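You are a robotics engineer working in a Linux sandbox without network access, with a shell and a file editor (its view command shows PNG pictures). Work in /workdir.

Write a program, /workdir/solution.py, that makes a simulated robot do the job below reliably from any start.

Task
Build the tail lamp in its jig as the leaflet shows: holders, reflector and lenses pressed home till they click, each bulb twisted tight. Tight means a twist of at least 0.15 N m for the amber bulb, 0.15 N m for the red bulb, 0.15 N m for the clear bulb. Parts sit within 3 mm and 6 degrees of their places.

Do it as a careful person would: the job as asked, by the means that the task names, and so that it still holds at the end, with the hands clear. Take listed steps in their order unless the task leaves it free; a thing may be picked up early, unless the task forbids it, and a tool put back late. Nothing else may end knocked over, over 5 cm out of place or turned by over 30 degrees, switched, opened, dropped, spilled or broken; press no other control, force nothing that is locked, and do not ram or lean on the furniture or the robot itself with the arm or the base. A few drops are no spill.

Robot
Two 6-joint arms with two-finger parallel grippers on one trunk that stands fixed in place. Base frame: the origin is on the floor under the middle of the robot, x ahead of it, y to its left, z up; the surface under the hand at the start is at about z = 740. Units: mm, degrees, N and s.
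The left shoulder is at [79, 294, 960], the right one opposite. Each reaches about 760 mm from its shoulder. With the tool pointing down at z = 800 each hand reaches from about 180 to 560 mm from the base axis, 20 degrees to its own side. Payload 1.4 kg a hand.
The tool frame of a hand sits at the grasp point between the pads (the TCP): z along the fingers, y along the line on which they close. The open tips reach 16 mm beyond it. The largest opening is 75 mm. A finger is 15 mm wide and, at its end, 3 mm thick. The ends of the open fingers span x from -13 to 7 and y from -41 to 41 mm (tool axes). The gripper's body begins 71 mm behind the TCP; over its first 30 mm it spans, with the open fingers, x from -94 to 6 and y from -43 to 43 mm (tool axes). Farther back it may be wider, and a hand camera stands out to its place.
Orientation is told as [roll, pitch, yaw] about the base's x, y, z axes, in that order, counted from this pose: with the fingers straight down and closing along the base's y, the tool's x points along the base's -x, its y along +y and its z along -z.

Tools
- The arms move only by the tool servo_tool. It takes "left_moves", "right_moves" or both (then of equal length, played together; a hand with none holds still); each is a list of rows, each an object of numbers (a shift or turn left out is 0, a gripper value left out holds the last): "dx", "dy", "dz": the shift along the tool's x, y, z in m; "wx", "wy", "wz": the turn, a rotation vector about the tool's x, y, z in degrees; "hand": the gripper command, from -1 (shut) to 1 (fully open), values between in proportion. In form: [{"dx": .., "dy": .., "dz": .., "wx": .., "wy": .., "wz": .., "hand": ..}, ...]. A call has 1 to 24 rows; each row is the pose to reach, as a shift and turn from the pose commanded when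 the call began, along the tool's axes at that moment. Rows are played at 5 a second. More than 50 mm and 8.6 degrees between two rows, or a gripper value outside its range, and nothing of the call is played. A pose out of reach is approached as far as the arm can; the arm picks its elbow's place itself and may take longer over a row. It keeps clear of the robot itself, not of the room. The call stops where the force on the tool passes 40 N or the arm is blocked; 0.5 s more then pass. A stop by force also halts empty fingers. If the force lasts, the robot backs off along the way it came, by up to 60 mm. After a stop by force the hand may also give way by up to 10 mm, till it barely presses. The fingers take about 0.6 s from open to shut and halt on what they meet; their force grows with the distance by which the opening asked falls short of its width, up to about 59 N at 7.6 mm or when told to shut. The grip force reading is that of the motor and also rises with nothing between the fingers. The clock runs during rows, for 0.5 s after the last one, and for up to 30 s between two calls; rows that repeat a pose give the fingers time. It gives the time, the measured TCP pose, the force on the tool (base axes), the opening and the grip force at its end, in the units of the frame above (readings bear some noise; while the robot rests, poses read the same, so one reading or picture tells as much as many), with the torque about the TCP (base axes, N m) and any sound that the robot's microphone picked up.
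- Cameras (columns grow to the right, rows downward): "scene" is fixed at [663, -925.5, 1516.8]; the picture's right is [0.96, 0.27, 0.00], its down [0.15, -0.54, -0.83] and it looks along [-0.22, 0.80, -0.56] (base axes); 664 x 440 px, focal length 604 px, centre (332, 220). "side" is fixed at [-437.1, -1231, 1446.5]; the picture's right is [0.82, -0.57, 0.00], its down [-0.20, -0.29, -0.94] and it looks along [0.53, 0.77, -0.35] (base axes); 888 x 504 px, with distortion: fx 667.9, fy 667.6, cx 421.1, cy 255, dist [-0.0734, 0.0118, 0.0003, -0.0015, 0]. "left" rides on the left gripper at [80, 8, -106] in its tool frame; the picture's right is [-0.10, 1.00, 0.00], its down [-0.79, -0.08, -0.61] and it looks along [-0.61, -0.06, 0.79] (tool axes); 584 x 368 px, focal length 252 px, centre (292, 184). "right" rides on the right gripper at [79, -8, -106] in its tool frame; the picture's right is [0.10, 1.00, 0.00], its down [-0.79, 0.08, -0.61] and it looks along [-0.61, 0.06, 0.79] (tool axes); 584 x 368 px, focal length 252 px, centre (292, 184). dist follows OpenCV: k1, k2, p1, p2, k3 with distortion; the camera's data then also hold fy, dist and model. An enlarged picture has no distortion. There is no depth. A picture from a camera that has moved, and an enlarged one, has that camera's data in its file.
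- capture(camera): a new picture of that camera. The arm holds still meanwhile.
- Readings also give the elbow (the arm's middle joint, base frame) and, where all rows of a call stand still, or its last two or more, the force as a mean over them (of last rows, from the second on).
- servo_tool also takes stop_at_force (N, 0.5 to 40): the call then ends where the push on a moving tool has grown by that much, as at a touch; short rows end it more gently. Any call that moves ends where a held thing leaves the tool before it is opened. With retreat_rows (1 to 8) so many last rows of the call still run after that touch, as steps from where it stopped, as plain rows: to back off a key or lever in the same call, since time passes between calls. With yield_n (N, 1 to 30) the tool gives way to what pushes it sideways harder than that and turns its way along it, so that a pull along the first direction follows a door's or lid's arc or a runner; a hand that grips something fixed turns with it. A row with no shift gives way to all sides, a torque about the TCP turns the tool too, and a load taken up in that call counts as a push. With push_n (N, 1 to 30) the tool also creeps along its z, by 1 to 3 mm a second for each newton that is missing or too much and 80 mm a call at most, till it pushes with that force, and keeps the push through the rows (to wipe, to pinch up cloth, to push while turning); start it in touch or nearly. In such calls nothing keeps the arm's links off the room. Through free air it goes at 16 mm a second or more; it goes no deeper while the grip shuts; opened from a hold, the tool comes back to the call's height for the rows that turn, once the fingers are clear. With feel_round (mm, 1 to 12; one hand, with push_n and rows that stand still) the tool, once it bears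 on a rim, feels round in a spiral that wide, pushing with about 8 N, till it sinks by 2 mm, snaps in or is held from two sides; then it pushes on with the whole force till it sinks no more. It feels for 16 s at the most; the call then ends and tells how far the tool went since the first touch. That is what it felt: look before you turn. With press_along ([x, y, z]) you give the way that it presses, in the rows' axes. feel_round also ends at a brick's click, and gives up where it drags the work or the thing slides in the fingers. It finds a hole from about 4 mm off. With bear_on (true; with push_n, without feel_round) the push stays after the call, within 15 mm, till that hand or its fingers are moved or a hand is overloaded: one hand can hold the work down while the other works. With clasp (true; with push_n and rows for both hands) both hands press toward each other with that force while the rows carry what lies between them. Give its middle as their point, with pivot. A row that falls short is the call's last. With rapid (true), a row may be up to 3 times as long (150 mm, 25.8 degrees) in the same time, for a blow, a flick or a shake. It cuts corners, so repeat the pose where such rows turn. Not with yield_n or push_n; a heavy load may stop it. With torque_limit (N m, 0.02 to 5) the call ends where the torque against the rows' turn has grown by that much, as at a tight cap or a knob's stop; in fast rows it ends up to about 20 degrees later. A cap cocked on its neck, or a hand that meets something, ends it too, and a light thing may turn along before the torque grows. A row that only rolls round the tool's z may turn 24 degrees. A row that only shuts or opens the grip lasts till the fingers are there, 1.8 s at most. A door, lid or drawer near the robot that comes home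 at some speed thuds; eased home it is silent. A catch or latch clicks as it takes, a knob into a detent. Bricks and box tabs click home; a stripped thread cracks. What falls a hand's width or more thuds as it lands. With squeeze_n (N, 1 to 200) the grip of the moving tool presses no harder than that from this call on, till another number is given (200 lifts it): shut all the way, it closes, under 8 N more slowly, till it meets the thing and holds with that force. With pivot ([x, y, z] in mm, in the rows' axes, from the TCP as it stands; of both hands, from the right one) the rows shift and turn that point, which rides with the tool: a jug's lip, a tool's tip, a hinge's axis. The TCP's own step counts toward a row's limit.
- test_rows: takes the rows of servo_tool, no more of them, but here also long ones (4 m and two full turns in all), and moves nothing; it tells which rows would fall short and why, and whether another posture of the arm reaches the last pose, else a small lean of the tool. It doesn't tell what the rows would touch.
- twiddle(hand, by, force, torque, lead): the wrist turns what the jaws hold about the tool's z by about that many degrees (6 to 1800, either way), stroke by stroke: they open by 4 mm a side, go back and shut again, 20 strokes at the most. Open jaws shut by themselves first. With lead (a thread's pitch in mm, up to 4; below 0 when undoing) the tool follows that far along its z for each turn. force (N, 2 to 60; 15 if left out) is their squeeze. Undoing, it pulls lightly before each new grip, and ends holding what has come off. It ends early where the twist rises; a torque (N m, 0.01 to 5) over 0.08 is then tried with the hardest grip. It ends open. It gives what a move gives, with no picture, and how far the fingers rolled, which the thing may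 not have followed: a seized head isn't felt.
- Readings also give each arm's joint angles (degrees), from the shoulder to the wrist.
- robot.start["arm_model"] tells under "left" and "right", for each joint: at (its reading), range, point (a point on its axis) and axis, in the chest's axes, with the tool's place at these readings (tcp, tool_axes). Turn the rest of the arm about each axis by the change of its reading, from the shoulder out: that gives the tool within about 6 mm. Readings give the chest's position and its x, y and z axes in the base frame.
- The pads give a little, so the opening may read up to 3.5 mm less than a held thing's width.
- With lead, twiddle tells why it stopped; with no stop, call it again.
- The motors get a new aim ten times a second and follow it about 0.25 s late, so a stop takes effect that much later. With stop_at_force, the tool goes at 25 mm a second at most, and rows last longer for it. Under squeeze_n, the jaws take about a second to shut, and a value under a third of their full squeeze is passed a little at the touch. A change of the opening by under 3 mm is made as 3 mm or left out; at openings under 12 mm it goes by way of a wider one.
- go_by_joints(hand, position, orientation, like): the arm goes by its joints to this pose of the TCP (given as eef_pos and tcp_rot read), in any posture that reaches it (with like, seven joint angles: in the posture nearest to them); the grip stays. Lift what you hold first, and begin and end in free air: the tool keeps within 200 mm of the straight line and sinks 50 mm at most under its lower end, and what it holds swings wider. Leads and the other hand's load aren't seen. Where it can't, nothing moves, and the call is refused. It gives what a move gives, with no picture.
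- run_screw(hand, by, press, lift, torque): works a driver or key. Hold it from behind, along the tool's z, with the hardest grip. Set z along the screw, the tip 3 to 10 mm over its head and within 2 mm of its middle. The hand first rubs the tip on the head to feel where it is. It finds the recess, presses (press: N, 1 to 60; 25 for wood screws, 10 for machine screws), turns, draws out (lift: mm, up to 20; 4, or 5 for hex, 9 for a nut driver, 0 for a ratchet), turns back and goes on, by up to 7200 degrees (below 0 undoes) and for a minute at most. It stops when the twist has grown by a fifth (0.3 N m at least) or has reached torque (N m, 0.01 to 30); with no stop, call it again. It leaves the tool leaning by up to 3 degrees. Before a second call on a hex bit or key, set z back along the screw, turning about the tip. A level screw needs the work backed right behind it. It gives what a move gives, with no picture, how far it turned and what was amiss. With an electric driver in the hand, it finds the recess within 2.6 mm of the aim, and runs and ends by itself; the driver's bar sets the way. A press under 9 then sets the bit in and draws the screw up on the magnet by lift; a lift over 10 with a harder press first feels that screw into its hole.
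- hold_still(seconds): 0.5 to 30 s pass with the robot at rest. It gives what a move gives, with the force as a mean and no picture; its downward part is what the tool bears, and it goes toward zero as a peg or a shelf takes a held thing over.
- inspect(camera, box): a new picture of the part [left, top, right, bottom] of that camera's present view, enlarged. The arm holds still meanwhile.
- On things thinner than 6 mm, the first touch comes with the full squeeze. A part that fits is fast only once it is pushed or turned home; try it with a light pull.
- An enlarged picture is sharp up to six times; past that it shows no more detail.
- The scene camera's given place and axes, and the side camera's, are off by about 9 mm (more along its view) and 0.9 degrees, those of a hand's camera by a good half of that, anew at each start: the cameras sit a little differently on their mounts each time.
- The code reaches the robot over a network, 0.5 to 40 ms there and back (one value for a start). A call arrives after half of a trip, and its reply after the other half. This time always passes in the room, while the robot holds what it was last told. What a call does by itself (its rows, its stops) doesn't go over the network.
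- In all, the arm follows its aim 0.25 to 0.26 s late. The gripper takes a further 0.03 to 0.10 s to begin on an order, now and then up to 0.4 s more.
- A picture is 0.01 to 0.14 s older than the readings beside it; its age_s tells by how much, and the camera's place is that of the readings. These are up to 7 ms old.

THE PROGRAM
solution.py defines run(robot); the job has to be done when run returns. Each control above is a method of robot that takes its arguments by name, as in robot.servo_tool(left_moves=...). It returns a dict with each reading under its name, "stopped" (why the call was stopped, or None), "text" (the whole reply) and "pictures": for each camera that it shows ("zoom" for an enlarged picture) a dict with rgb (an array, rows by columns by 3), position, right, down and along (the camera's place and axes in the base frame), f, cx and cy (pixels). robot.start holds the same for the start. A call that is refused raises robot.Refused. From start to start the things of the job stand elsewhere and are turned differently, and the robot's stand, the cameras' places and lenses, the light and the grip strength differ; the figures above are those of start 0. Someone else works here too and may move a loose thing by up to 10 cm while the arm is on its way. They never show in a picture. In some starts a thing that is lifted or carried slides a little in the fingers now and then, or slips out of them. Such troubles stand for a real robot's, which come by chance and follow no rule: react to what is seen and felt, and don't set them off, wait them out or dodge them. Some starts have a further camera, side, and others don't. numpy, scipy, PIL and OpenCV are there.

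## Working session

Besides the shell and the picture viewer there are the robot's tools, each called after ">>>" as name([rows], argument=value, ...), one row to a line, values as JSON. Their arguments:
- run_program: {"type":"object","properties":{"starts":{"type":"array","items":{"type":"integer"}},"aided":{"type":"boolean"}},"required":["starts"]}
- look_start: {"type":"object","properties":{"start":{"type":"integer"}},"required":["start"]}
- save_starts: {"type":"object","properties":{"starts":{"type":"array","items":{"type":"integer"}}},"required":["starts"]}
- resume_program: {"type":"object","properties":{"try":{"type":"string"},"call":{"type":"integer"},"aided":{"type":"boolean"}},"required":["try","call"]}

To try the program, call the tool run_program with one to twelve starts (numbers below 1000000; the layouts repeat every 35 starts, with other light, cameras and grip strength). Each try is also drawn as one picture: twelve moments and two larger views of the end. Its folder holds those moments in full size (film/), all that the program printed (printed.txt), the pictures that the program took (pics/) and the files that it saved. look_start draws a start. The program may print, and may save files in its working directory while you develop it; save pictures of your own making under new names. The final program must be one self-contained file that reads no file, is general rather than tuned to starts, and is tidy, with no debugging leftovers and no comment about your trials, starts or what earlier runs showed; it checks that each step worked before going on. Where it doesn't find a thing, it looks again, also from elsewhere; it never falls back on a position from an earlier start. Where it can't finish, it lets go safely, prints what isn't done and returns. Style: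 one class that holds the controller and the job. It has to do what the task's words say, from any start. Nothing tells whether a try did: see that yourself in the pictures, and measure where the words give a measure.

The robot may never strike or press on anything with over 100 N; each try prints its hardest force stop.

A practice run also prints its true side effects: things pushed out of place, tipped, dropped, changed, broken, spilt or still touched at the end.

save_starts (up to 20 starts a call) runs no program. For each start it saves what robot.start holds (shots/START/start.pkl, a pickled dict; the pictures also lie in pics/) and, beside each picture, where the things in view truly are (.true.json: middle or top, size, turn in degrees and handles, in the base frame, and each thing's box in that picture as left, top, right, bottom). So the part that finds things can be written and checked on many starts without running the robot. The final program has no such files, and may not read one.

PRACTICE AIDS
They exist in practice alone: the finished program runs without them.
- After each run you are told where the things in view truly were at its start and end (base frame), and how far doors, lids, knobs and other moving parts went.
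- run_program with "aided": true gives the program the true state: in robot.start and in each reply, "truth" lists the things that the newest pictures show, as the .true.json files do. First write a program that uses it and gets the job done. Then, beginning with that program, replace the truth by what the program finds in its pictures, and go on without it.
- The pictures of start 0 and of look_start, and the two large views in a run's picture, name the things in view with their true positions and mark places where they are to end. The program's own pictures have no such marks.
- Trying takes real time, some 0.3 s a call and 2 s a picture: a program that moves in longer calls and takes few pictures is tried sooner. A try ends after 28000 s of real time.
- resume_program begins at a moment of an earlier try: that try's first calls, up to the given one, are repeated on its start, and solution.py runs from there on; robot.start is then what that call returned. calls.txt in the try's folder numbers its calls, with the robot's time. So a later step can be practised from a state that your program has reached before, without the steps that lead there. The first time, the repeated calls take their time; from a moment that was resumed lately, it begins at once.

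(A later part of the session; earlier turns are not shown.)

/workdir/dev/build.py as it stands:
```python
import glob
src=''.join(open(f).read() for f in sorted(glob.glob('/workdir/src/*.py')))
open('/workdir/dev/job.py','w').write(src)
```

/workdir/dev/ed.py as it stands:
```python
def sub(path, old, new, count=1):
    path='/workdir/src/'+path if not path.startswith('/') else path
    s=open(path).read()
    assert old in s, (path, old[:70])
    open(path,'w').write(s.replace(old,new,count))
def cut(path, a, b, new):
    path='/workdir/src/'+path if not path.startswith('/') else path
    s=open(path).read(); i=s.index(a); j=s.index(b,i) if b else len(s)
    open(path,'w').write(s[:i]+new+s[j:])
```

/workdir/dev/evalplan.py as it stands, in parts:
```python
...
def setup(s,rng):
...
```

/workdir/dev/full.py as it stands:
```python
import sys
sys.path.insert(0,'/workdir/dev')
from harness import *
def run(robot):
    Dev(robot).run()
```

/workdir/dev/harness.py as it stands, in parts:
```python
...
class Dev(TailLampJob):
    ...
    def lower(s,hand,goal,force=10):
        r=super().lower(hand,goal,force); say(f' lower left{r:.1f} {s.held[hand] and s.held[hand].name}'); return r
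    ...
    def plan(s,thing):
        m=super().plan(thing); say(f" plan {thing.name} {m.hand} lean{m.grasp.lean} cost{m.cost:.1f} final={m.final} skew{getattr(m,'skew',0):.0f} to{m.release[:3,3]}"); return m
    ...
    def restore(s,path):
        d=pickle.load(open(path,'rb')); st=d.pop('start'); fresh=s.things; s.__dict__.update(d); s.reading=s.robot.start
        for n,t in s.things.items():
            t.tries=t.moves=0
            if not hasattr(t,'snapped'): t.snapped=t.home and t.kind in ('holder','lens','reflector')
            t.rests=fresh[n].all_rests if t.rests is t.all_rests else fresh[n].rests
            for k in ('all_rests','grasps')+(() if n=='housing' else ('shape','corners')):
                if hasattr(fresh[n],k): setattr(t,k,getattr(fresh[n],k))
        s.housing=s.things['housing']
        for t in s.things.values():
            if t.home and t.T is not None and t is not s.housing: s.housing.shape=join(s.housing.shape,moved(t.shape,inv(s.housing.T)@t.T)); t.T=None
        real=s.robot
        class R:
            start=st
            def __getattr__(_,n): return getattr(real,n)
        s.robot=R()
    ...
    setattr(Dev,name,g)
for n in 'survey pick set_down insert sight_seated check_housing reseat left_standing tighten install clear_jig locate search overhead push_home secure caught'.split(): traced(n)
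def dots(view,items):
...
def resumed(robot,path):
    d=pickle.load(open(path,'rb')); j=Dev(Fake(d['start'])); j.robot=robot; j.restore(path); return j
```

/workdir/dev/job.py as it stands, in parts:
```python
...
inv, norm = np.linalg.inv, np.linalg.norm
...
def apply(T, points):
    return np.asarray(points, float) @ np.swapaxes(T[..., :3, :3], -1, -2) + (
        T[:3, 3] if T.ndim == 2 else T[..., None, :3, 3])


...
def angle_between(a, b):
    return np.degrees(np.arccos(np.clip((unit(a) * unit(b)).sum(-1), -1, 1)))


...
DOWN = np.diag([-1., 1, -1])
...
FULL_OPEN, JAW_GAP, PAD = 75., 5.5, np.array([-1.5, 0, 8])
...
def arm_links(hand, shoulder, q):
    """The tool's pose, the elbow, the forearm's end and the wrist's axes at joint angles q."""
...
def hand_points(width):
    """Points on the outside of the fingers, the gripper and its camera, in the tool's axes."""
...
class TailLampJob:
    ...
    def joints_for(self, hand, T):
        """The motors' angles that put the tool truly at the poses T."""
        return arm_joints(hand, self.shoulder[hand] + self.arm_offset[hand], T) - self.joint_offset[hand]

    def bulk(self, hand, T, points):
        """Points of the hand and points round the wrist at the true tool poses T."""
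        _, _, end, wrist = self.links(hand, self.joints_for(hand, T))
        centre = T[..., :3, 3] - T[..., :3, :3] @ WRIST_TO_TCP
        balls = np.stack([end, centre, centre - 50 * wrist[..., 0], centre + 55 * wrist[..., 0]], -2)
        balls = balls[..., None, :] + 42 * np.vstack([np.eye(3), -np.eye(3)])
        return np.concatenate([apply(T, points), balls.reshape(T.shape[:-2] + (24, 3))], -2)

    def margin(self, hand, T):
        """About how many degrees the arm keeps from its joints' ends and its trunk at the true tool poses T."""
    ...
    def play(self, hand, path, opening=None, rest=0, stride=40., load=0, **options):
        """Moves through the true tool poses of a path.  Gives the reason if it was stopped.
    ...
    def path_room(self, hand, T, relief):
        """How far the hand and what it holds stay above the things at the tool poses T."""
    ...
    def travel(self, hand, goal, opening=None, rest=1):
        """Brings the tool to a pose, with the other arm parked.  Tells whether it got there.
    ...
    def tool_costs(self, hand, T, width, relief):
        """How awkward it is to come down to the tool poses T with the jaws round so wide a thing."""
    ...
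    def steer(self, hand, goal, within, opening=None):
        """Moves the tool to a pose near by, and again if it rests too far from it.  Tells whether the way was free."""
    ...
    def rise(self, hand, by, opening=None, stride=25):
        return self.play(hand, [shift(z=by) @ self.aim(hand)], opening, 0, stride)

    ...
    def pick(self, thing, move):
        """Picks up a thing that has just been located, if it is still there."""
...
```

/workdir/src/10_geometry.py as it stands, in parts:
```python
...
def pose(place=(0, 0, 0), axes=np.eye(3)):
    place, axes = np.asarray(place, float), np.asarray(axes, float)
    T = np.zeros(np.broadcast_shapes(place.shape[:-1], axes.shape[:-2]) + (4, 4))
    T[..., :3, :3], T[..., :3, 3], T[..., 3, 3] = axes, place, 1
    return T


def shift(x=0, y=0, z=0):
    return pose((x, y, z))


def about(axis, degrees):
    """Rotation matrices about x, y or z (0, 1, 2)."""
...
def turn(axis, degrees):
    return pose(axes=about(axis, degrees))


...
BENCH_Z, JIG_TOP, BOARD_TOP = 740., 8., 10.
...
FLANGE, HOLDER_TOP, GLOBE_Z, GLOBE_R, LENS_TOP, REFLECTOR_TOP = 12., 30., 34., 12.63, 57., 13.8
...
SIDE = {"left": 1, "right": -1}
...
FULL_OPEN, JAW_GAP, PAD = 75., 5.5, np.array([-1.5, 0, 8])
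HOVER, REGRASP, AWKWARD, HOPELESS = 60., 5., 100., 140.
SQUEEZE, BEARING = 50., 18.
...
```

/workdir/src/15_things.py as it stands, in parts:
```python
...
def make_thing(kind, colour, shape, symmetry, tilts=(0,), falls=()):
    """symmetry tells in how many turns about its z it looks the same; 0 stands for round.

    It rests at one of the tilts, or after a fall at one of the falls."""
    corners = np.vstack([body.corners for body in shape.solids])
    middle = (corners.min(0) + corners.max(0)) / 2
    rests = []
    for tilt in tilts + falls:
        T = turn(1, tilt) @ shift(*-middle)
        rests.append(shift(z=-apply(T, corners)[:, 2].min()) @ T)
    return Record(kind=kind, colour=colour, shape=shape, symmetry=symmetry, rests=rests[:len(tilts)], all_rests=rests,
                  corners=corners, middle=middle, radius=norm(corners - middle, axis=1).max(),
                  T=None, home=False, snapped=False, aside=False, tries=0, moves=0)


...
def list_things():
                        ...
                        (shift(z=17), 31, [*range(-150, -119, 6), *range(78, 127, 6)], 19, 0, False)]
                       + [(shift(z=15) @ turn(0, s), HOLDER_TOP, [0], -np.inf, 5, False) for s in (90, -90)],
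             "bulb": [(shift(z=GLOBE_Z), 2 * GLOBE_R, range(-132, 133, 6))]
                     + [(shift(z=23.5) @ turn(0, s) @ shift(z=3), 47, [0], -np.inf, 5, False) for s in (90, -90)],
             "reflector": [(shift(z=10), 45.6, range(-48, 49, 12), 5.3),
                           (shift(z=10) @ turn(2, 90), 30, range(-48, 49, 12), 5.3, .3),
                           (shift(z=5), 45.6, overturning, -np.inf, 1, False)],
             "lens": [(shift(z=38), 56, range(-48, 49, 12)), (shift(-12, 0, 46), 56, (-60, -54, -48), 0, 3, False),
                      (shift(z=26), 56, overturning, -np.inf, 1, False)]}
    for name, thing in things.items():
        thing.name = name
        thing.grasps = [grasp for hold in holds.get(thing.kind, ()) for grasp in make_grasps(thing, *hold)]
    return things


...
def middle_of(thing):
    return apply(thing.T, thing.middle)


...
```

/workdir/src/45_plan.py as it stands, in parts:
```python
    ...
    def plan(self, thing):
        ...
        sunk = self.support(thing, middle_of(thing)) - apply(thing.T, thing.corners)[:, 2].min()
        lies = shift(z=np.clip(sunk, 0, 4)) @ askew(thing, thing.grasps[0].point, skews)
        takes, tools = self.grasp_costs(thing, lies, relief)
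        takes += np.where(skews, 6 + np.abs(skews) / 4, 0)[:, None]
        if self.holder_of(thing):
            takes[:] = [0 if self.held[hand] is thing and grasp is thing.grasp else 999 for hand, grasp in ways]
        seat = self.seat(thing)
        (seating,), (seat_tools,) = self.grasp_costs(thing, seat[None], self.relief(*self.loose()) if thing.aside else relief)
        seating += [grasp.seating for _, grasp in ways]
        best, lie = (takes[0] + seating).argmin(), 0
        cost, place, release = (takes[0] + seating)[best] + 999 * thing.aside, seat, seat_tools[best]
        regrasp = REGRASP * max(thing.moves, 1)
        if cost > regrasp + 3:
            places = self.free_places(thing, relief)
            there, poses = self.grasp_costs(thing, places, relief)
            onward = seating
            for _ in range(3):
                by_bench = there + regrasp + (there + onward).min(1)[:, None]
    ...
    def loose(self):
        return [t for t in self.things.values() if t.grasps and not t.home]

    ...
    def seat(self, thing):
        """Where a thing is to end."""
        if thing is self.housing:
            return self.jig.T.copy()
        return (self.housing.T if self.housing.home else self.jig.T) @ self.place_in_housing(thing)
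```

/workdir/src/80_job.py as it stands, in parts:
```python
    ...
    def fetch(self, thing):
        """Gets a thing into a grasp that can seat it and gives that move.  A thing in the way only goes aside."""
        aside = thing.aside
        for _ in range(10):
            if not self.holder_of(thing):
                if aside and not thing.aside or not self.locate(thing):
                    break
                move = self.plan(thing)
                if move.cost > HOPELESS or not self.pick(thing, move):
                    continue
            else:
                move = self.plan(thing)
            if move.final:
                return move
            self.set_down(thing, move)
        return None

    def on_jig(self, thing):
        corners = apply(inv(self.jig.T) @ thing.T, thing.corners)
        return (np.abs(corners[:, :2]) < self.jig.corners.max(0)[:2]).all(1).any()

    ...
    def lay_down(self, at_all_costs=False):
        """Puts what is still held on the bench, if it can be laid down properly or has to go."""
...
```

```bash
cd /workdir/dev; cat > reach16b.py <<'EOF'
from evalplan import *
j=setup(16,np.random.default_rng(0))
hand='right'; sh=j.shoulder[hand]
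rng=np.random.default_rng(0)
N=400000
q=np.c_[np.zeros(N),rng.uniform(75,105,N),np.full(N,float(sys.argv[1])),rng.uniform(-20,60,N),rng.uniform(40,140,N),rng.uniform(-116,116,N)]
for z0 in (762,766):
  for it in range(4):
    P=apply(arm_links(hand,sh,q)[0],PAD[None])[:,0]
    q[:,1]+=np.degrees((P[:,2]-z0)/norm(P[:,:2]-sh[:2],axis=1))
  T=arm_links(hand,sh,q)[0]; P=apply(T,PAD[None])[:,0]; r=norm(P[:,:2]-sh[:2],axis=1)
  keep=r>705; T=T[keep]; r=r[keep]; qq=q[keep]
  low=j.bulk(hand,T,hand_points(42))[...,2].min(1)
  tilt=np.degrees(np.arcsin(np.abs(T[:,2,1]))); lean=angle_between(T[:,:3,2],(0,0,-1))
  for th in (3,10,15,20,25,30,35,40,45,50,60):
    ok=(low>742)&(tilt<th)
    if ok.any():
        k=np.where(ok)[0][r[ok].argmax()]; print(z0,th,round(r[k]),qq[k].round(),'lean',round(lean[k]),'low',round(low[k]),'z',T[k,:3,2].round(2),'y',T[k,:3,1].round(2))
EOF
python3 reach16b.py 20
```

```text
762 3 717 [ 0. 90. 20. 15. 89. -1.] lean 56 low 743 z [ 0.8  0.  -0.6] y [-0.  1. -0.]
762 10 717 [ 0. 90. 20. 15. 89. -1.] lean 56 low 743 z [ 0.8  0.  -0.6] y [-0.  1. -0.]
762 15 718 [  0.  90.  20.  15.  86. -19.] lean 56 low 742 z [ 0.8  0.1 -0.6] y [-0.2  0.9 -0.2]
762 20 720 [  0.  90.  20.  14.  84. -28.] lean 56 low 743 z [ 0.8  0.1 -0.6] y [-0.3  0.9 -0.3]
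762 25 724 [  0.  90.  20.  13.  82. -34.] lean 57 low 742 z [ 0.8  0.1 -0.5] y [-0.4  0.8 -0.4]
762 30 724 [  0.  90.  20.  13.  82. -34.] lean 57 low 742 z [ 0.8  0.1 -0.5] y [-0.4  0.8 -0.4]
762 35 724 [  0.  90.  20.  13.  82. -34.] lean 57 low 742 z [ 0.8  0.1 -0.5] y [-0.4  0.8 -0.4]
762 40 724 [  0.  90.  20.  13.  82. -34.] lean 57 low 742 z [ 0.8  0.1 -0.5] y [-0.4  0.8 -0.4]
762 45 724 [  0.  90.  20.  13.  82. -34.] lean 57 low 742 z [ 0.8  0.1 -0.5] y [-0.4  0.8 -0.4]
762 50 724 [  0.  90.  20.  13.  82. -34.] lean 57 low 742 z [ 0.8  0.1 -0.5] y [-0.4  0.8 -0.4]
762 60 724 [  0.  90.  20.  13.  82. -34.] lean 57 low 742 z [ 0.8  0.1 -0.5] y [-0.4  0.8 -0.4]
766 3 721 [ 0. 90. 20. 13. 87. -3.] lean 57 low 742 z [ 0.8  0.1 -0.5] y [-0.1  1.  -0. ]
766 10 721 [ 0. 90. 20. 13. 87. -3.] lean 57 low 742 z [ 0.8  0.1 -0.5] y [-0.1  1.  -0. ]
766 15 721 [ 0. 90. 20. 13. 90. 17.] lean 57 low 742 z [ 0.8  0.  -0.5] y [0.2 1.  0.2]
766 20 724 [  0.  90.  20.  13.  84. -28.] lean 57 low 743 z [ 0.8  0.1 -0.5] y [-0.3  0.9 -0.3]
766 25 728 [  0.  90.  20.  12.  79. -36.] lean 58 low 742 z [ 0.8  0.2 -0.5] y [-0.5  0.8 -0.4]
766 30 733 [  0.  91.  20.   9.  83. -39.] lean 60 low 742 z [ 0.9  0.1 -0.5] y [-0.4  0.8 -0.5]
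766 35 737 [  0.  92.  20.   8.  80. -46.] lean 61 low 743 z [ 0.8  0.2 -0.5] y [-0.5  0.7 -0.6]
766 40 743 [ 0. 93. 20.  5. 98. 50.] lean 63 low 742 z [ 0.9 -0.1 -0.5] y [0.4 0.6 0.6]
766 45 744 [  0.  93.  20.   4. 101.  52.] lean 63 low 742 z [ 0.9 -0.2 -0.5] y [0.5 0.6 0.7]
766 50 745 [  0.  93.  20.  13.  98. 114.] lean 54 low 742 z [ 0.8 -0.1 -0.6] y [ 0.5 -0.4  0.8]
766 60 745 [  0.  93.  20.  13.  98. 114.] lean 54 low 742 z [ 0.8 -0.1 -0.6] y [ 0.5 -0.4  0.8]
```

```bash
cd /workdir; rm -rf src_bak8; cp -r src src_bak8; cd dev; python3 - <<'EOF'
from ed import *
sub('15_things.py','T=None, home=False,','T=None, errand=None, home=False,')
sub('45_plan.py','''        seating += [grasp.seating for _, grasp in ways]
''','''        seating += [grasp.seating * (thing.errand is None) for _, grasp in ways]
''')
sub('45_plan.py','''        """Where a thing is to end."""
''','''        """Where a thing is to end, or to go first on an errand."""
        if thing.errand is not None:
            return thing.errand
''')
sub('80_job.py','''                if move.cost > HOPELESS or not self.pick(thing, move):
                    continue
''','''                if move.cost > HOPELESS and thing.kind not in ("housing", "lens"):
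                    self.draw_near(thing)
                if move.cost > HOPELESS or not self.pick(thing, move):
                    continue
''')
sub('80_job.py','''    def on_jig(self, thing):''','''    def draw_near(self, thing):
        """Brings a small thing that lies out of reach nearer: a lens is put over it and drawn back."""
        spot = np.r_[middle_of(thing)[:2], BENCH_Z + 4]
        out = min((spot - self.shoulder[hand] for hand in SIDE), key=norm)
        radial = np.degrees(np.arctan2(out[1], out[0]))
        lenses = [t for t in self.loose() if t.kind == "lens" and t.T is not None]
        if norm(out[:2]) < FAR or not lenses:
            return
        lens = min(lenses, key=lambda t: min(norm(middle_of(t) - self.shoulder[hand]) for hand in SIDE))
        lens.errand = shift(*spot) @ turn(2, radial)
        try:
            move = self.fetch(lens)
        finally:
            lens.errand = None
        if move and self.travel(move.hand, shift(z=HOVER - 10) @ move.release, rest=2):
            hand, relief = move.hand, self.relief(thing)
            self.steer(hand, shift(z=HOLDER_TOP + 8) @ move.release, 3)
            if self.lower(hand, move.release, 7) < 8:
                pulls = [np.linspace(0, -by, 5)[:, None] * about(2, radial + aside)[:, 0]
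                         for by in (90, 60) for aside in (0, 20, -20, 40, -40)]
                pull = max(pulls, key=lambda pull: min(self.path_room(hand, pose(pull) @ move.release, relief).min(), 2))
                self.play(hand, pose(pull) @ move.release, None, 1, 6, stop_at_force=15)
                thing.T = shift(*pull[-1]) @ thing.T
            self.rise(hand, HOVER)
        self.lay_down()

    def on_jig(self, thing):''')
sub('10_geometry.py','HOVER, REGRASP, AWKWARD, HOPELESS = 60., 5., 100., 140.','HOVER, FAR = 60., 660.\nREGRASP, AWKWARD, HOPELESS = 5., 100., 140.')
sub('/workdir/dev/harness.py',"secure caught'","secure caught draw_near'")
sub('/workdir/dev/harness.py',"t.tries=t.moves=0","t.tries=t.moves=0; t.errand=None")
EOF
python3 build.py; cat > plan16.py <<'EOF'
from evalplan import *
j=setup(16,np.random.default_rng(0))
th=j.things['green holder']; print(j.plan(th).cost)
for n in ('amber lens','red lens','clear lens'):
    t=j.things[n]; spot=np.r_[middle_of(th)[:2],744]; out=spot-j.shoulder['right']
    t.errand=shift(*spot)@turn(2,np.degrees(np.arctan2(out[1],out[0]))); T0=t.T
    for k in range(4):
        m=j.plan(t); print(n,m.hand,m.grasp.lean,round(m.cost,1),m.final,m.release[:3,3],j.margin(m.hand,m.release)); t.T=m.release@m.grip
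        if m.final: break
    t.T=T0
print(j.things['leaflet'].T)
EOF
python3 plan16.py; grep -n "def leaflet_shape" -A10 ../src/10_geometry.py; grep -n "^def pose" -A10 ../src/10_geometry.py;  grep -n "^def subdivide" -A12 ../src/10_geometry.py
```

```text
999.04
amber lens left -24 1000.9 True [752.7 -40.6 788.7] -10.23921488820876
red lens left 0 999.0 True [755.6 -39.5 790. ] -10.23921488820876
clear lens left 0 999.0 True [755.6 -39.5 790. ] -10.23921488820876
None
240:def leaflet_shape():
241-    """The leaning card; its origin is the middle of its lower edge."""
242-    return solid([rect(210, 1, 0), rect(210, 1, 265, 0, 186)], "white", (0, 0, .7), gap=8)
243-
244-
245-def finger_shape(width):
246-    """The fingers as the hand's own camera sees them, in the tool's axes."""
247-    sections = ((16, -4.2, 6.1, 2.95), (1.1, -17.9, 5.7, 5.85), (-11, -27, 5.8, 8), (-45, -55, 5.4, 22.5))
248-    parts = []
249-    for s in (-1, 1):
250-        for pair in zip(sections, sections[1:]):
21:def pose(place=(0, 0, 0), axes=np.eye(3)):
22-    place, axes = np.asarray(place, float), np.asarray(axes, float)
23-    T = np.zeros(np.broadcast_shapes(place.shape[:-1], axes.shape[:-2]) + (4, 4))
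24-    T[..., :3, :3], T[..., :3, 3], T[..., 3, 3] = axes, place, 1
25-    return T
26-
27-
28-def shift(x=0, y=0, z=0):
29-    return pose((x, y, z))
30-
31-
61:def subdivide(start, poses, stride, angle):
62-    """The poses with as many more between them as keep each step within a stride and an angle."""
63-    out = []
64-    for A, B in zip([start, *poses], poses):
65-        d = between(A, B)
66-        n = max(1, int(np.ceil(max(norm(d[:3]) / stride, norm(d[3:]) / angle))))
67-        out += [A @ step(d * k / n) for k in range(1, n + 1)]
68-    return out
69-
70-
71-def carried(T, point=(0, 0, 0)):
72-    """The matrix that turns a small step of a frame's child T into the same step of the frame."""
73-    R, (x, y, z) = T[:3, :3], T[:3, 3] - point
```

```bash
cd /workdir/dev; cat > plan16b.py <<'EOF'
from evalplan import *
j=setup(16,np.random.default_rng(0))
th=j.things['green holder']; t=j.things['amber lens']
spot=np.r_[middle_of(th)[:2],744]; out=spot-j.shoulder['right']
E=shift(*spot)@turn(2,np.degrees(np.arctan2(out[1],out[0])))
relief=j.relief(t)
for g in t.grasps:
    if g.lean in(-48,-54,-60):
        T=E@g.poses[0]; print(g.lean,g.point,T[:3,3],norm(T[:2,3]-j.shoulder['right'][:2]),j.margin('right',T),j.margin('right',shift(z=60)@T),j.joints_for('right',T),j.tool_costs('right',T[None],56,relief),apply(T,hand_points(56))[:,2].min())
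for x,z,lean in ((-12,46,-66),(-16,46,-63),(-18,46,-60),(-18,46,-63),(-18,46,-66),(-20,46,-64)):
    T=E@shift(x,0,z)@turn(1,lean)@pose(axes=DOWN)@shift(*-PAD)
    print(x,z,lean,j.margin('right',T),j.margin('right',shift(z=60)@T),j.joints_for('right',T),j.tool_costs('right',T[None],56,relief),apply(T,hand_points(56))[:,2].min())
EOF
python3 plan16b.py
```

```text
-48 [ 0.  0. 38.] [750.5 -41.4 786.2] 737.2107318658009 -10.23921488820876 -10.23921488820876 [20.5 88.  13.8 30.2 90.  -0. ] [999.] 770.9247399929532
-60 [-12.   0.  46.] [738.6 -45.9 792.7] 724.4813831488829 -10.23921488820876 -10.23921488820876 [20.5 91.  13.8 15.3 90.   0. ] [999.] 758.7744939355957
-54 [-12.   0.  46.] [738.9 -45.8 793.5] 724.8057725457201 -10.23921488820876 -10.23921488820876 [20.5 88.9 13.8 23.4 90.  -0. ] [999.] 776.3944192683887
-48 [-12.   0.  46.] [739.3 -45.6 794.2] 725.2107318658009 -10.23921488820876 -10.23921488820876 [20.5 87.1 13.8 31.1 90.   0. ] [999.] 778.9247399929532
-12 46 -66 15.266241987786174 15.276024455265755 [20.5 81.  39.3 -6.2 90.  -0. ] [999.] 741.4966817816015
-16 46 -63 11.963395071634025 10.453573500600292 [20.5 81.3 36.  -0.3 90.   0. ] [6.] 750.0808800921369
-18 46 -60 3.6518616781918922 -2.0189764400766066 [20.5 84.2 27.7  8.1 90.   0. ] [999.] 758.7744939355957
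-18 46 -63 14.161332766705037 12.788630209225275 [20.5 80.3 38.2 -1.4 90.   0. ] [5.6] 750.0808800921369
-18 46 -66 20.72060294371677 20.72879161447169 [20.5 78.3 44.7 -9.1 90.  -0. ] [999.] 741.4966817816015
-20 46 -64 18.460302525115623 17.682385928421226 [20.5 78.6 42.5 -5.1 90.   0. ] [5.8] 747.2061546692851
```

```bash
cd /workdir/dev; python3 - <<'EOF'
from ed import *
sub('15_things.py','''                      (shift(z=26), 56, overturning, -np.inf, 1, False)]}''','''                      (shift(-16, 0, 48), 56, [-63], 0, 6, False), (shift(z=26), 56, overturning, -np.inf, 1, False)]}''')
sub('80_job.py','BENCH_Z + 4]','BENCH_Z + 7]')
EOF
python3 build.py; sed -i 's/,744\]/,747]/' plan16.py; python3 plan16.py; cp full.py ../solution.py; grep -n "FLANGE.* = " ../src/10_geometry.py
```

```text
999.04
amber lens left -24 30.4 False [398.6 100.3 784.7] 43.93905259114821
amber lens right -63 22.9 True [734.7 -47.3 797.3] 12.153952834840524
red lens left 0 27.9 False [401.8 100.3 786. ] 39.19975069477266
red lens right -63 22.9 True [734.7 -47.3 797.3] 12.153952834840524
clear lens left 0 27.9 False [401.8 100.3 786. ] 39.19975069477266
clear lens right -63 22.9 True [734.7 -47.3 797.3] 12.153952834840524
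None
180:FLANGE, HOLDER_TOP, GLOBE_Z, GLOBE_R, LENS_TOP, REFLECTOR_TOP = 12., 30., 34., 12.63, 57., 13.8
```

>>> run_program(starts=[16,51,86], aided=true)

```text
start 16: the program ran to its end; ended at 2511 s after 2723 calls; force stops 0; side effects: none; picture: runs/051_start16/film.png
truly, at the start (base frame, mm): tail lamp housing middle [522.0, 464.0, 752.0], turned -81.0 degrees; green bulb holder middle [757.0, -39.0, 755.0], turned -127.0 degrees; blue bulb holder middle [548.0, 88.0, 763.0], turned 129.0 degrees; yellow bulb holder middle [432.0, 2.0, 755.0], turned -37.0 degrees; amber bulb middle [486.0, -131.0, 761.0], turned 97.0 degrees; red bulb middle [479.0, -214.0, 751.0], turned 138.0 degrees; clear bulb middle [557.0, -32.0, 751.0], turned -127.0 degrees; red reflector middle [577.0, -270.0, 747.0], turned -85.0 degrees; amber lens middle [621.0, 336.0, 768.0], turned 167.0 degrees; red lens middle [415.0, 365.0, 768.0], turned 70.0 degrees; clear lens middle [411.0, 499.0, 768.0], turned 128.0 degrees; orange lead middle [377.0, -405.0, 743.0]; orange plug middle [356.0, -503.0, 747.0], turned -180.0 degrees; orange plug middle [398.0, -503.0, 747.0], turned 180.0 degrees; white lead middle [465.0, -405.0, 743.0]; white plug middle [444.0, -503.0, 747.0], turned -180.0 degrees
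truly, at the end (base frame, mm): tail lamp housing middle [548.0, 151.0, 760.0], turned -90.0 degrees; green bulb holder middle [757.0, -39.0, 755.0], turned -127.0 degrees; blue bulb holder middle [370.0, 75.0, 755.0], turned -101.0 degrees; yellow bulb holder middle [432.0, 2.0, 755.0], turned -37.0 degrees; amber bulb middle [486.0, -131.0, 761.0], turned 97.0 degrees; red bulb middle [479.0, -214.0, 751.0], turned 138.0 degrees; clear bulb middle [557.0, -32.0, 751.0], turned -127.0 degrees; red reflector middle [577.0, -270.0, 747.0], turned -85.0 degrees; amber lens middle [621.0, 336.0, 768.0], turned 167.0 degrees; red lens middle [415.0, 365.0, 768.0], turned 70.0 degrees; clear lens middle [411.0, 499.0, 768.0], turned 128.0 degrees; orange lead middle [377.0, -405.0, 743.0]; orange plug middle [356.0, -503.0, 747.0], turned -180.0 degrees; white lead middle [465.0, -405.0, 743.0]; orange plug middle [398.0, -503.0, 747.0], turned 180.0 degrees; white plug middle [444.0, -503.0, 747.0], turned -180.0 degrees
Not done: green holder, blue holder, yellow holder, amber bulb, red bulb, clear bulb, reflector, amber lens, red lens, clear lens

start 51: the program ran to its end; ended at 3005 s after 2726 calls; force stops 0; side effects: none; picture: runs/051_start51/film.png
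truly, at the start (base frame, mm): tail lamp housing middle [522.0, 464.0, 752.0], turned -81.0 degrees; green bulb holder middle [757.0, -39.0, 755.0], turned -127.0 degrees; blue bulb holder middle [548.0, 88.0, 763.0], turned 129.0 degrees; yellow bulb holder middle [432.0, 2.0, 755.0], turned -37.0 degrees; amber bulb middle [486.0, -131.0, 761.0], turned 97.0 degrees; red bulb middle [479.0, -214.0, 751.0], turned 138.0 degrees; clear bulb middle [557.0, -32.0, 751.0], turned -127.0 degrees; red reflector middle [578.0, -270.0, 747.0], turned -85.0 degrees; amber lens middle [621.0, 336.0, 768.0], turned 167.0 degrees; red lens middle [415.0, 365.0, 768.0], turned 70.0 degrees; clear lens middle [411.0, 500.0, 768.0], turned 128.0 degrees; orange lead middle [377.0, -405.0, 743.0]; orange plug middle [356.0, -503.0, 747.0], turned -180.0 degrees; orange plug middle [398.0, -503.0, 747.0], turned -180.0 degrees; white lead middle [465.0, -405.0, 743.0]; white plug middle [444.0, -503.0, 747.0], turned -180.0 degrees
truly, at the end (base frame, mm): tail lamp housing middle [549.0, 150.0, 760.0], turned -90.0 degrees; green bulb holder middle [757.0, -39.0, 755.0], turned -127.0 degrees; blue bulb holder middle [369.0, 74.0, 755.0], turned 48.0 degrees; yellow bulb holder middle [432.0, 2.0, 755.0], turned -37.0 degrees; amber bulb middle [486.0, -131.0, 761.0], turned 97.0 degrees; red bulb middle [479.0, -214.0, 751.0], turned 138.0 degrees; clear bulb middle [557.0, -32.0, 751.0], turned -127.0 degrees; red reflector middle [578.0, -270.0, 747.0], turned -85.0 degrees; amber lens middle [621.0, 336.0, 768.0], turned 167.0 degrees; red lens middle [415.0, 365.0, 768.0], turned 70.0 degrees; clear lens middle [411.0, 500.0, 768.0], turned 128.0 degrees; orange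 lead middle [377.0, -405.0, 743.0]; orange plug middle [356.0, -503.0, 747.0], turned -180.0 degrees; white lead middle [465.0, -405.0, 743.0]; orange plug middle [398.0, -503.0, 747.0], turned -180.0 degrees; white plug middle [444.0, -503.0, 747.0], turned -180.0 degrees
Not done: green holder, blue holder, yellow holder, amber bulb, red bulb, clear bulb, reflector, amber lens, red lens, clear lens

start 86: the program ran to its end; ended at 2714 s after 2725 calls; force stops 0; side effects: none; picture: runs/051_start86/film.png
truly, at the start (base frame, mm): tail lamp housing middle [522.0, 464.0, 752.0], turned -81.0 degrees; green bulb holder middle [757.0, -39.0, 755.0], turned -127.0 degrees; blue bulb holder middle [548.0, 88.0, 763.0], turned 129.0 degrees; yellow bulb holder middle [432.0, 2.0, 755.0], turned -37.0 degrees; amber bulb middle [486.0, -131.0, 761.0], turned 97.0 degrees; red bulb middle [479.0, -214.0, 751.0], turned 138.0 degrees; clear bulb middle [557.0, -32.0, 751.0], turned -127.0 degrees; red reflector middle [577.0, -270.0, 747.0], turned -85.0 degrees; amber lens middle [621.0, 336.0, 768.0], turned 167.0 degrees; red lens middle [415.0, 365.0, 768.0], turned 70.0 degrees; clear lens middle [411.0, 499.0, 768.0], turned 128.0 degrees; orange lead middle [377.0, -405.0, 743.0]; orange plug middle [356.0, -503.0, 747.0], turned -180.0 degrees; orange plug middle [398.0, -503.0, 747.0], turned 180.0 degrees; white lead middle [465.0, -405.0, 743.0]; white plug middle [444.0, -503.0, 747.0], turned -180.0 degrees
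truly, at the end (base frame, mm): tail lamp housing middle [549.0, 149.0, 760.0], turned -90.0 degrees; green bulb holder middle [757.0, -39.0, 755.0], turned -127.0 degrees; blue bulb holder middle [368.0, 75.0, 755.0], turned 44.0 degrees; yellow bulb holder middle [432.0, 2.0, 755.0], turned -37.0 degrees; amber bulb middle [486.0, -131.0, 761.0], turned 97.0 degrees; red bulb middle [479.0, -214.0, 751.0], turned 138.0 degrees; clear bulb middle [557.0, -32.0, 751.0], turned -127.0 degrees; red reflector middle [577.0, -270.0, 747.0], turned -85.0 degrees; amber lens middle [621.0, 336.0, 768.0], turned 167.0 degrees; red lens middle [415.0, 365.0, 768.0], turned 70.0 degrees; clear lens middle [411.0, 499.0, 768.0], turned 128.0 degrees; orange lead middle [377.0, -405.0, 743.0]; orange plug middle [356.0, -503.0, 747.0], turned -180.0 degrees; orange plug middle [398.0, -503.0, 747.0], turned 180.0 degrees; white lead middle [465.0, -405.0, 743.0]; white plug middle [444.0, -503.0, 747.0], turned -180.0 degrees
Not done: green holder, blue holder, yellow holder, amber bulb, red bulb, clear bulb, reflector, amber lens, red lens, clear lens
```

```bash
cd /workdir; n=$(grep -n "plan green holder" runs/051_start16/log.txt | head -1 | cut -d: -f1); sed -n "$n,+45p" runs/051_start16/log.txt | cut -c1-170
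```

```text
 plan green holder right lean0 cost999.0 final=True skew0 to[549.1 237.6 788.3]
  #110 t153 l10  at[266.3 330.  996. ] F[ 0.  -0.8  0.2] M-0.01 w74.5 g0 
  #112 t157 r14  at[ 569.4 -118.9  934.2] F[-2.8 -1.5 -0.4] M0.03 w74.9 g0 
 accept green holder True q0.66 at[762.4 -41.  752.3] tilt65 err[ 5.4 -2.  -2.7] ttilt0 #113
= locate green holder -> True #113 t157
 plan green holder right lean0 cost999.0 final=True skew0 to[549.1 237.6 788.3]
 plan red lens left lean0 cost999.0 final=True skew0 to[761.  -41.5 793. ]
  #115 t162 r12  at[ 266.1 -326.8  994.5] F[0.4 0.5 1.7] M-0.04 w74.9 g0 
  #117 t165 l12  at[438.9 371.1 832.2] F[-1.4  0.3  1.9] M-0.02 w74.5 g0 
 wayup q0.93 z[ 0. -0.  1.] -> q0.93 z[ 0. -0.  1.] rings0.57
 accept red lens True q0.93 at[413.3 368.9 765.8] tilt1 err[-1.7  3.9 -2.2] ttilt0 #118
= locate red lens -> True #118 t165
 plan red lens left lean0 cost999.0 final=True skew0 to[761.  -41.5 793. ]
 plan red lens left lean0 cost999.0 final=True skew0 to[761.  -41.5 793. ]
  #120 t167 l3  at[433.2 373.6 832.6] F[ 2.6  0.6 -0.7] M0.0 w74.5 g0 
 wayup q0.93 z[ 0. -0.  1.] -> q0.93 z[ 0. -0.  1.] rings0.57
 accept red lens True q0.93 at[413.4 368.8 766.9] tilt1 err[-1.6  3.8 -1.1] ttilt0 #121
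= locate red lens -> True #121 t167
 plan red lens left lean0 cost999.0 final=True skew0 to[761.  -41.5 793. ]
 plan red lens left lean0 cost999.0 final=True skew0 to[761.  -41.5 793. ]
  #123 t169 l3  at[434.2 372.5 834.5] F[-0.4  0.1 -0.2] M0.03 w74.5 g0 
 wayup q0.94 z[ 0. -0.  1.] -> q0.94 z[ 0. -0.  1.] rings0.58
 accept red lens True q0.94 at[413.5 367.7 767. ] tilt1 err[-1.5  2.7 -1. ] ttilt0 #124
= locate red lens -> True #124 t169
 plan red lens left lean0 cost999.0 final=True skew0 to[761.  -41.5 793. ]
 plan red lens left lean0 cost999.0 final=True skew0 to[761.  -41.5 793. ]
  #126 t171 l3  at[433.7 371.5 833.4] F[ 1.9  0.8 -0.7] M0.02 w74.5 g0 
 wayup q0.93 z[ 0. -0.  1.] -> q0.93 z[ 0. -0.  1.] rings0.57
 accept red lens True q0.93 at[414.  366.8 767.1] tilt1 err[-1.   1.8 -0.9] ttilt0 #127
= locate red lens -> True #127 t171
 plan red lens left lean0 cost999.0 final=True skew0 to[761.  -41.5 793. ]
 plan red lens left lean0 cost999.0 final=True skew0 to[761.  -41.5 793. ]
  #129 t173 l3  at[434.2 370.4 834.3] F[-2.5 -0.7 -0.2] M-0.02 w74.5 g0 
 wayup q0.93 z[ 0. -0.  1.] -> q0.93 z[ 0. -0.  1.] rings0.58
 accept red lens True q0.93 at[413.1 366.6 766.1] tilt1 err[-1.9  1.6 -1.9] ttilt0 #130
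= locate red lens -> True #130 t173
 plan red lens left lean0 cost999.0 final=True skew0 to[761.  -41.5 793. ]
 plan red lens left lean0 cost999.0 final=True skew0 to[761.  -41.5 793. ]
  #132 t175 l3  at[433.2 369.5 832.3] F[ 2.1  0.8 -0.4] M-0.05 w74.5 g0 
 wayup q0.93 z[ 0. -0.  1.] -> q0.93 z[ 0. -0.  1.] rings0.56
 accept red lens True q0.93 at[414.2 366.4 767.2] tilt1 err[-0.8  1.4 -0.8] ttilt0 #133
= locate red lens -> True #133 t175
 plan red lens left lean0 cost999.0 final=True skew0 to[761.  -41.5 793. ]
 plan red lens left lean0 cost999.0 final=True skew0 to[761.  -41.5 793. ]
  #135 t177 l3  at[433.7 370.8 833.2] F[-1.2 -0.4 -0.6] M0.0 w74.5 g0 
 wayup q0.93 z[ 0. -0.  1.] -> q0.93 z[ 0. -0.  1.] rings0.58
```

```bash
cd /workdir/dev; ls ../runs/051_start*/st | tr '\n' ' '; cat > dbg16.py <<'EOF'
from harness import *
import glob
for d in sorted(glob.glob('/workdir/runs/051_start*')):
    f=sorted(glob.glob(d+'/st/*.pkl'),key=lambda p:int(p.split('/')[-1][:-4]))[2]
    j=resumed(None,f); th=j.things['green holder']; print(j.joint_offset['right'],j.arm_offset['right'],middle_of(th),j.jig.T[:3,3], j.things['leaflet'].T[:3,3],j.things['leaflet'].T[:3,0])
    spot=np.r_[middle_of(th)[:2],747]; out=spot-j.shoulder['right']
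    E=shift(*spot)@turn(2,np.degrees(np.arctan2(out[1],out[0]))); relief=j.relief()
    for x,z,lean in ((-16,48,-63),(-19,49,-63),(-19,49,-64.5),(-19,50,-66),(-19,50,-68)):
        T=E@shift(x,0,z)@turn(1,lean)@pose(axes=DOWN)@shift(*-PAD)
        print(x,z,lean,j.margin('right',T).round(1),j.margin('right',shift(z=60)@T).round(1),j.joints_for('right',T),j.tool_costs('right',T[None],56,relief),apply(T,hand_points(56))[:,2].min().round(1))
EOF
python3 dbg16.py
```

```text
../runs/051_start16/st: 108.pkl 1227.pkl 1600.pkl 1973.pkl 2346.pkl 481.pkl 64.pkl 854.pkl  ../runs/051_start51/st: 111.pkl 1230.pkl 1603.pkl 1976.pkl 2349.pkl 484.pkl 64.pkl 857.pkl  ../runs/051_start86/st: 110.pkl 1229.pkl 1602.pkl 1975.pkl 2348.pkl 483.pkl 64.pkl 856.pkl Traceback (most recent call last):
  File "/workdir/dev/dbg16.py", line 5, in <module>
    j=resumed(None,f); th=j.things['green holder']; print(j.joint_offset['right'],j.arm_offset['right'],middle_of(th),j.jig.T[:3,3], j.things['leaflet'].T[:3,3],j.things['leaflet'].T[:3,0])
  File "/workdir/dev/harness.py", line 100, in resumed
    d=pickle.load(open(path,'rb')); j=Dev(Fake(d['start'])); j.robot=robot; j.restore(path); return j
                                                                            ~~~~~~~~~^^^^^^
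  File "/workdir/dev/harness.py", line 68, in restore
    d=pickle.load(open(path,'rb')); st=d.pop('start'); fresh=s.things; s.__dict__.update(d); s.reading=s.robot.start
                                                                                                       ^^^^^^^^^^^^^
AttributeError: 'NoneType' object has no attribute 'start'
```

```bash
cd /workdir; grep "accept green" runs/051_start51/log.txt | head -6; grep "accept green" runs/051_start86/log.txt | head -6; grep "accept green" runs/051_start16/log.txt | head -6; ls runs/051_start16/pics | sed -n 40,60p | tr '\n' ' '; sed -n 140,241p src/30_sight.py
```

```text
 accept green holder True q0.78 at[757.1 -37.7 754.8] tilt2 err[ 0.1  1.3 -0.2] ttilt0 #64
 accept green holder True q0.95 at[758.7 -40.5 753.3] tilt1 err[ 1.7 -1.5 -1.7] ttilt0 #116
 accept green holder True q0.94 at[758.7 -40.4 753.3] tilt1 err[ 1.7 -1.4 -1.7] ttilt0 #153
 accept green holder True q0.88 at[758.5 -41.  753.2] tilt1 err[ 1.5 -2.  -1.8] ttilt0 #190
 accept green holder True q0.92 at[758.7 -41.3 753.2] tilt1 err[ 1.7 -2.3 -1.8] ttilt0 #227
 accept green holder True q0.92 at[759.  -40.1 753.8] tilt1 err[ 2.  -1.1 -1.2] ttilt0 #264
 accept green holder True q0.79 at[756.4 -38.4 754.9] tilt2 err[-0.6  0.6 -0.1] ttilt0 #64
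 accept green holder True q0.91 at[757.5 -40.4 752.8] tilt1 err[ 0.5 -1.4 -2.2] ttilt0 #115
 accept green holder True q0.91 at[757.3 -40.4 753.1] tilt0 err[ 0.3 -1.4 -1.9] ttilt0 #152
 accept green holder True q0.91 at[756.8 -40.6 753.4] tilt0 err[-0.2 -1.6 -1.6] ttilt0 #189
 accept green holder True q0.90 at[758.4 -43.4 753.2] tilt1 err[ 1.4 -4.4 -1.8] ttilt0 #226
 accept green holder True q0.93 at[757.6 -40.5 753.2] tilt1 err[ 0.6 -1.5 -1.8] ttilt0 #263
 accept green holder True q0.74 at[761.  -38.  753.4] tilt2 err[ 4.   1.  -1.6] ttilt0 #64
 accept green holder True q0.66 at[762.4 -41.  752.3] tilt65 err[ 5.4 -2.  -2.7] ttilt0 #113
 accept green holder True q0.65 at[762.  -39.6 752.5] tilt65 err[ 5.  -0.6 -2.5] ttilt0 #150
 accept green holder True q0.66 at[762.3 -40.3 752.1] tilt65 err[ 5.3 -1.3 -2.9] ttilt0 #187
 accept green holder True q0.56 at[759.4 -41.5 754.5] tilt72 err[ 2.4 -2.5 -0.5] ttilt0 #224
 accept green holder True q0.57 at[760.  -41.9 754.6] tilt72 err[ 3.  -2.9 -0.4] ttilt0 #261
060_right.png 064_right.json 064_right.png 068_right.json 068_right.png 072_right.json 072_right.png 075_right.json 075_right.png 082_zoom.json 082_zoom.png 086_zoom.json 086_zoom.png 094_zoom.json 094_zoom.png 1001_zoom.json 1001_zoom.png 1004_zoom.json 1004_zoom.png 1007_zoom.json 1007_zoom.png                          max(thing.radius / 14, 3.5) * view.f / depth, view.mask)

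    def find(self, thing, views, near=None, slack=1., tries=5):
        """The fit of a thing that agrees best with these views, if need be within 120 mm of a pose."""
        blinds, fits = [self.blind(view, thing) for view in views], []
        spot = None if near is None else apply(near, thing.middle)
        blobs = [(promise, k, pixel) for k, view in enumerate(views)
                 for promise, pixel in self.blobs(view, thing, blinds[k])
                 if near is None or norm(on_plane(view, pixel, spot[2]) - spot) < 120 + thing.radius]
        guesses = [(k, T) for _, k, pixel in sorted(blobs, key=lambda blob: -blob[0])[:tries]
                   for T in self.match(views[k], thing, pixel, blinds[k])]
        for k, T in guesses + [(0, near)] * (near is not None):
            fit = self.settle(views[k], thing, T, slack)
            if fit:
                colour, shown = np.array([self.agreement(v, thing, fit.T, b) for v, b in zip(views, blinds)]).T
                fit.colour, fit.view = colour @ shown / max(shown.sum(), .7), views[k]
                fit.quality = fit.colour * fit.found
                fits.append(fit)
        return max(fits, key=lambda fit: fit.quality * np.sqrt(fit.hits.sum()), default=None)

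    def find_leaflet(self, views):
        """Finds the leaflet's lower edge, beyond the jig, in a plan of the bench made from the views."""
        leaflet, edge = self.things["leaflet"], np.inf
        slope = leaflet.corners[:, 2].max() / leaflet.corners[:, 1].max()
        x, y = np.meshgrid(np.arange(-480, 481, 4.), np.arange(20, 441, 4.))
        strip = np.full((17, 121), -1, np.float32)
        strip[9:, 8:-8] = 1
        frames = [self.jig.T @ shift(z=-JIG_TOP) @ turn(2, yaw) for yaw in range(-24, 25, 2)]
        for _ in range(2):
            tried = []
            for frame in frames:
                votes = np.zeros(x.shape, np.float32)
                for view in views:
                    X = apply(inv(view.T) @ frame, np.stack([x, y, slope * np.clip(y - edge, 0, 40)], -1))
                    vote = ((2 * self.colour_map(view, "white") - 1) * ~view.mask).astype(np.float32)
                    votes += cv2.remap(vote, project(view, X).astype(np.float32), None, cv2.INTER_LINEAR) * (X[..., 2] > 50)
                _, score, _, (i, j) = cv2.minMaxLoc(cv2.matchTemplate(np.clip(votes, -1, 1), strip, cv2.TM_CCORR))
                tried.append((score, x[0, i + 60], y[j + 9, 0] - 2, frame))
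            score, middle, edge, frame = max(tried, key=lambda entry: entry[0])
            frames = [frame]
        if score > .35 * strip.size:
            leaflet.T = frame @ shift(middle, edge)

    # ------------------------------------------------------------ calibration

    def sight_fingers(self, view):
        """Notes where the camera sees its own fingers."""
        hand = view.hand
        tool, J = view.T @ inv(camera_mount(hand)), carried(camera_mount(hand))
        cov, nothing = J @ np.diag(np.square(MOUNT_SPREAD)) @ J.T, np.zeros_like(view.mask)
        starts = [view.T @ shift(x, y, z) @ inv(camera_mount(hand))
                  for x in (-5, 5) for y in (-5, 5) for z in (-10, 0, 10)]
        fits = [fit_edges(view, finger_shape(view.width), tool, cov, view.f / 22, nothing, T) for T in starts]
        fit = max(filter(None, fits), key=lambda fit: fit.found, default=None)
        if fit and fit.found > .5:
            self.note(view, fit, (.6, .6, .6, .5, .5, .5), False)

    def note(self, view, fit, noise, of_jig):
        """Keeps a view's sighting of the jig or the fingers for the calibration, in place of an earlier one."""
        cov = inv(fit.information + 1e-6 * np.eye(6)) + np.diag(np.square(noise))
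        self.sightings = [s for s in self.sightings if s.joints is not view.joints]
        self.sightings.append(Record(hand=view.hand, joints=view.joints, seen=inv(view.T) @ fit.T, of_jig=of_jig,
                                     weight=np.linalg.cholesky(inv(cov)).T))
        view.found = fit.found
        self.calibrate()
        self.place_view(view)

    def calibrate(self):
        """Solves for both arms' joint offsets and shifts, their cameras' seats and the jig's place."""
        def arm(hand, x):
            """Fifteen unknowns make an arm; it is nearly true at a usual pose before its shoulder."""
            shoulder = self.shoulder[hand]
            usual = pose(shoulder + (280, 0, -100), DOWN)
            bent = arm_links(hand, shoulder, arm_joints(hand, shoulder, usual) + x[..., :6])[0]
            return x[..., :6], x[..., 12:] + (usual - bent)[..., :3, 3], camera_mount(hand) @ step(x[..., 6:12])

        def jig_at(x):
            return shift(z=BENCH_Z + JIG_TOP) @ step(x[..., [0, 1, 0, 0, 0, 2]] * (1, 1, 0, 0, 0, 1))

        def misses(X):
            out = [X[:, :30] / np.tile(np.r_[JOINT_SPREAD, MOUNT_SPREAD, 3, 3, 3], 2), (X[:, 30:] - x[30:]) / 200]
            for k, hand in enumerate(SIDE):
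                joints, offset, mount = arm(hand, X[:, 15 * k:15 * k + 15])
                for s in (s for s in self.sightings if s.hand == hand):
                    tool = arm_links(hand, self.shoulder[hand] + offset, s.joints + joints)[0]
                    miss = between(mount @ s.seen, inv(tool) @ jig_at(X[:, 30:]) if s.of_jig else np.eye(4)) @ s.weight.T
                    out.append(miss / (1 + miss[0] @ miss[0] / 40) ** .5)
            return np.hstack(out)

        jig = np.eye(4) if self.jig.T is None else self.jig.T
        x = np.r_[self.solved, jig[:2, 3], np.degrees(np.arctan2(jig[1, 0], jig[0, 0]))]
        for _ in range(20):
            m = misses(x + np.vstack([np.zeros(33), 1e-4 * np.eye(33)]))
            change = np.linalg.lstsq((m[1:] - m[0]).T / 1e-4, -m[0], rcond=None)[0]
            x = x + change
            if np.abs(change).max() < .02:
                break
        self.solved = x[:30]
        for k, hand in enumerate(SIDE):
            self.joint_offset[hand], self.arm_offset[hand], self.mount[hand] = arm(hand, x[15 * k:15 * k + 15])
        if self.jig.T is not None:
            self.jig.T = jig_at(x[30:])
```

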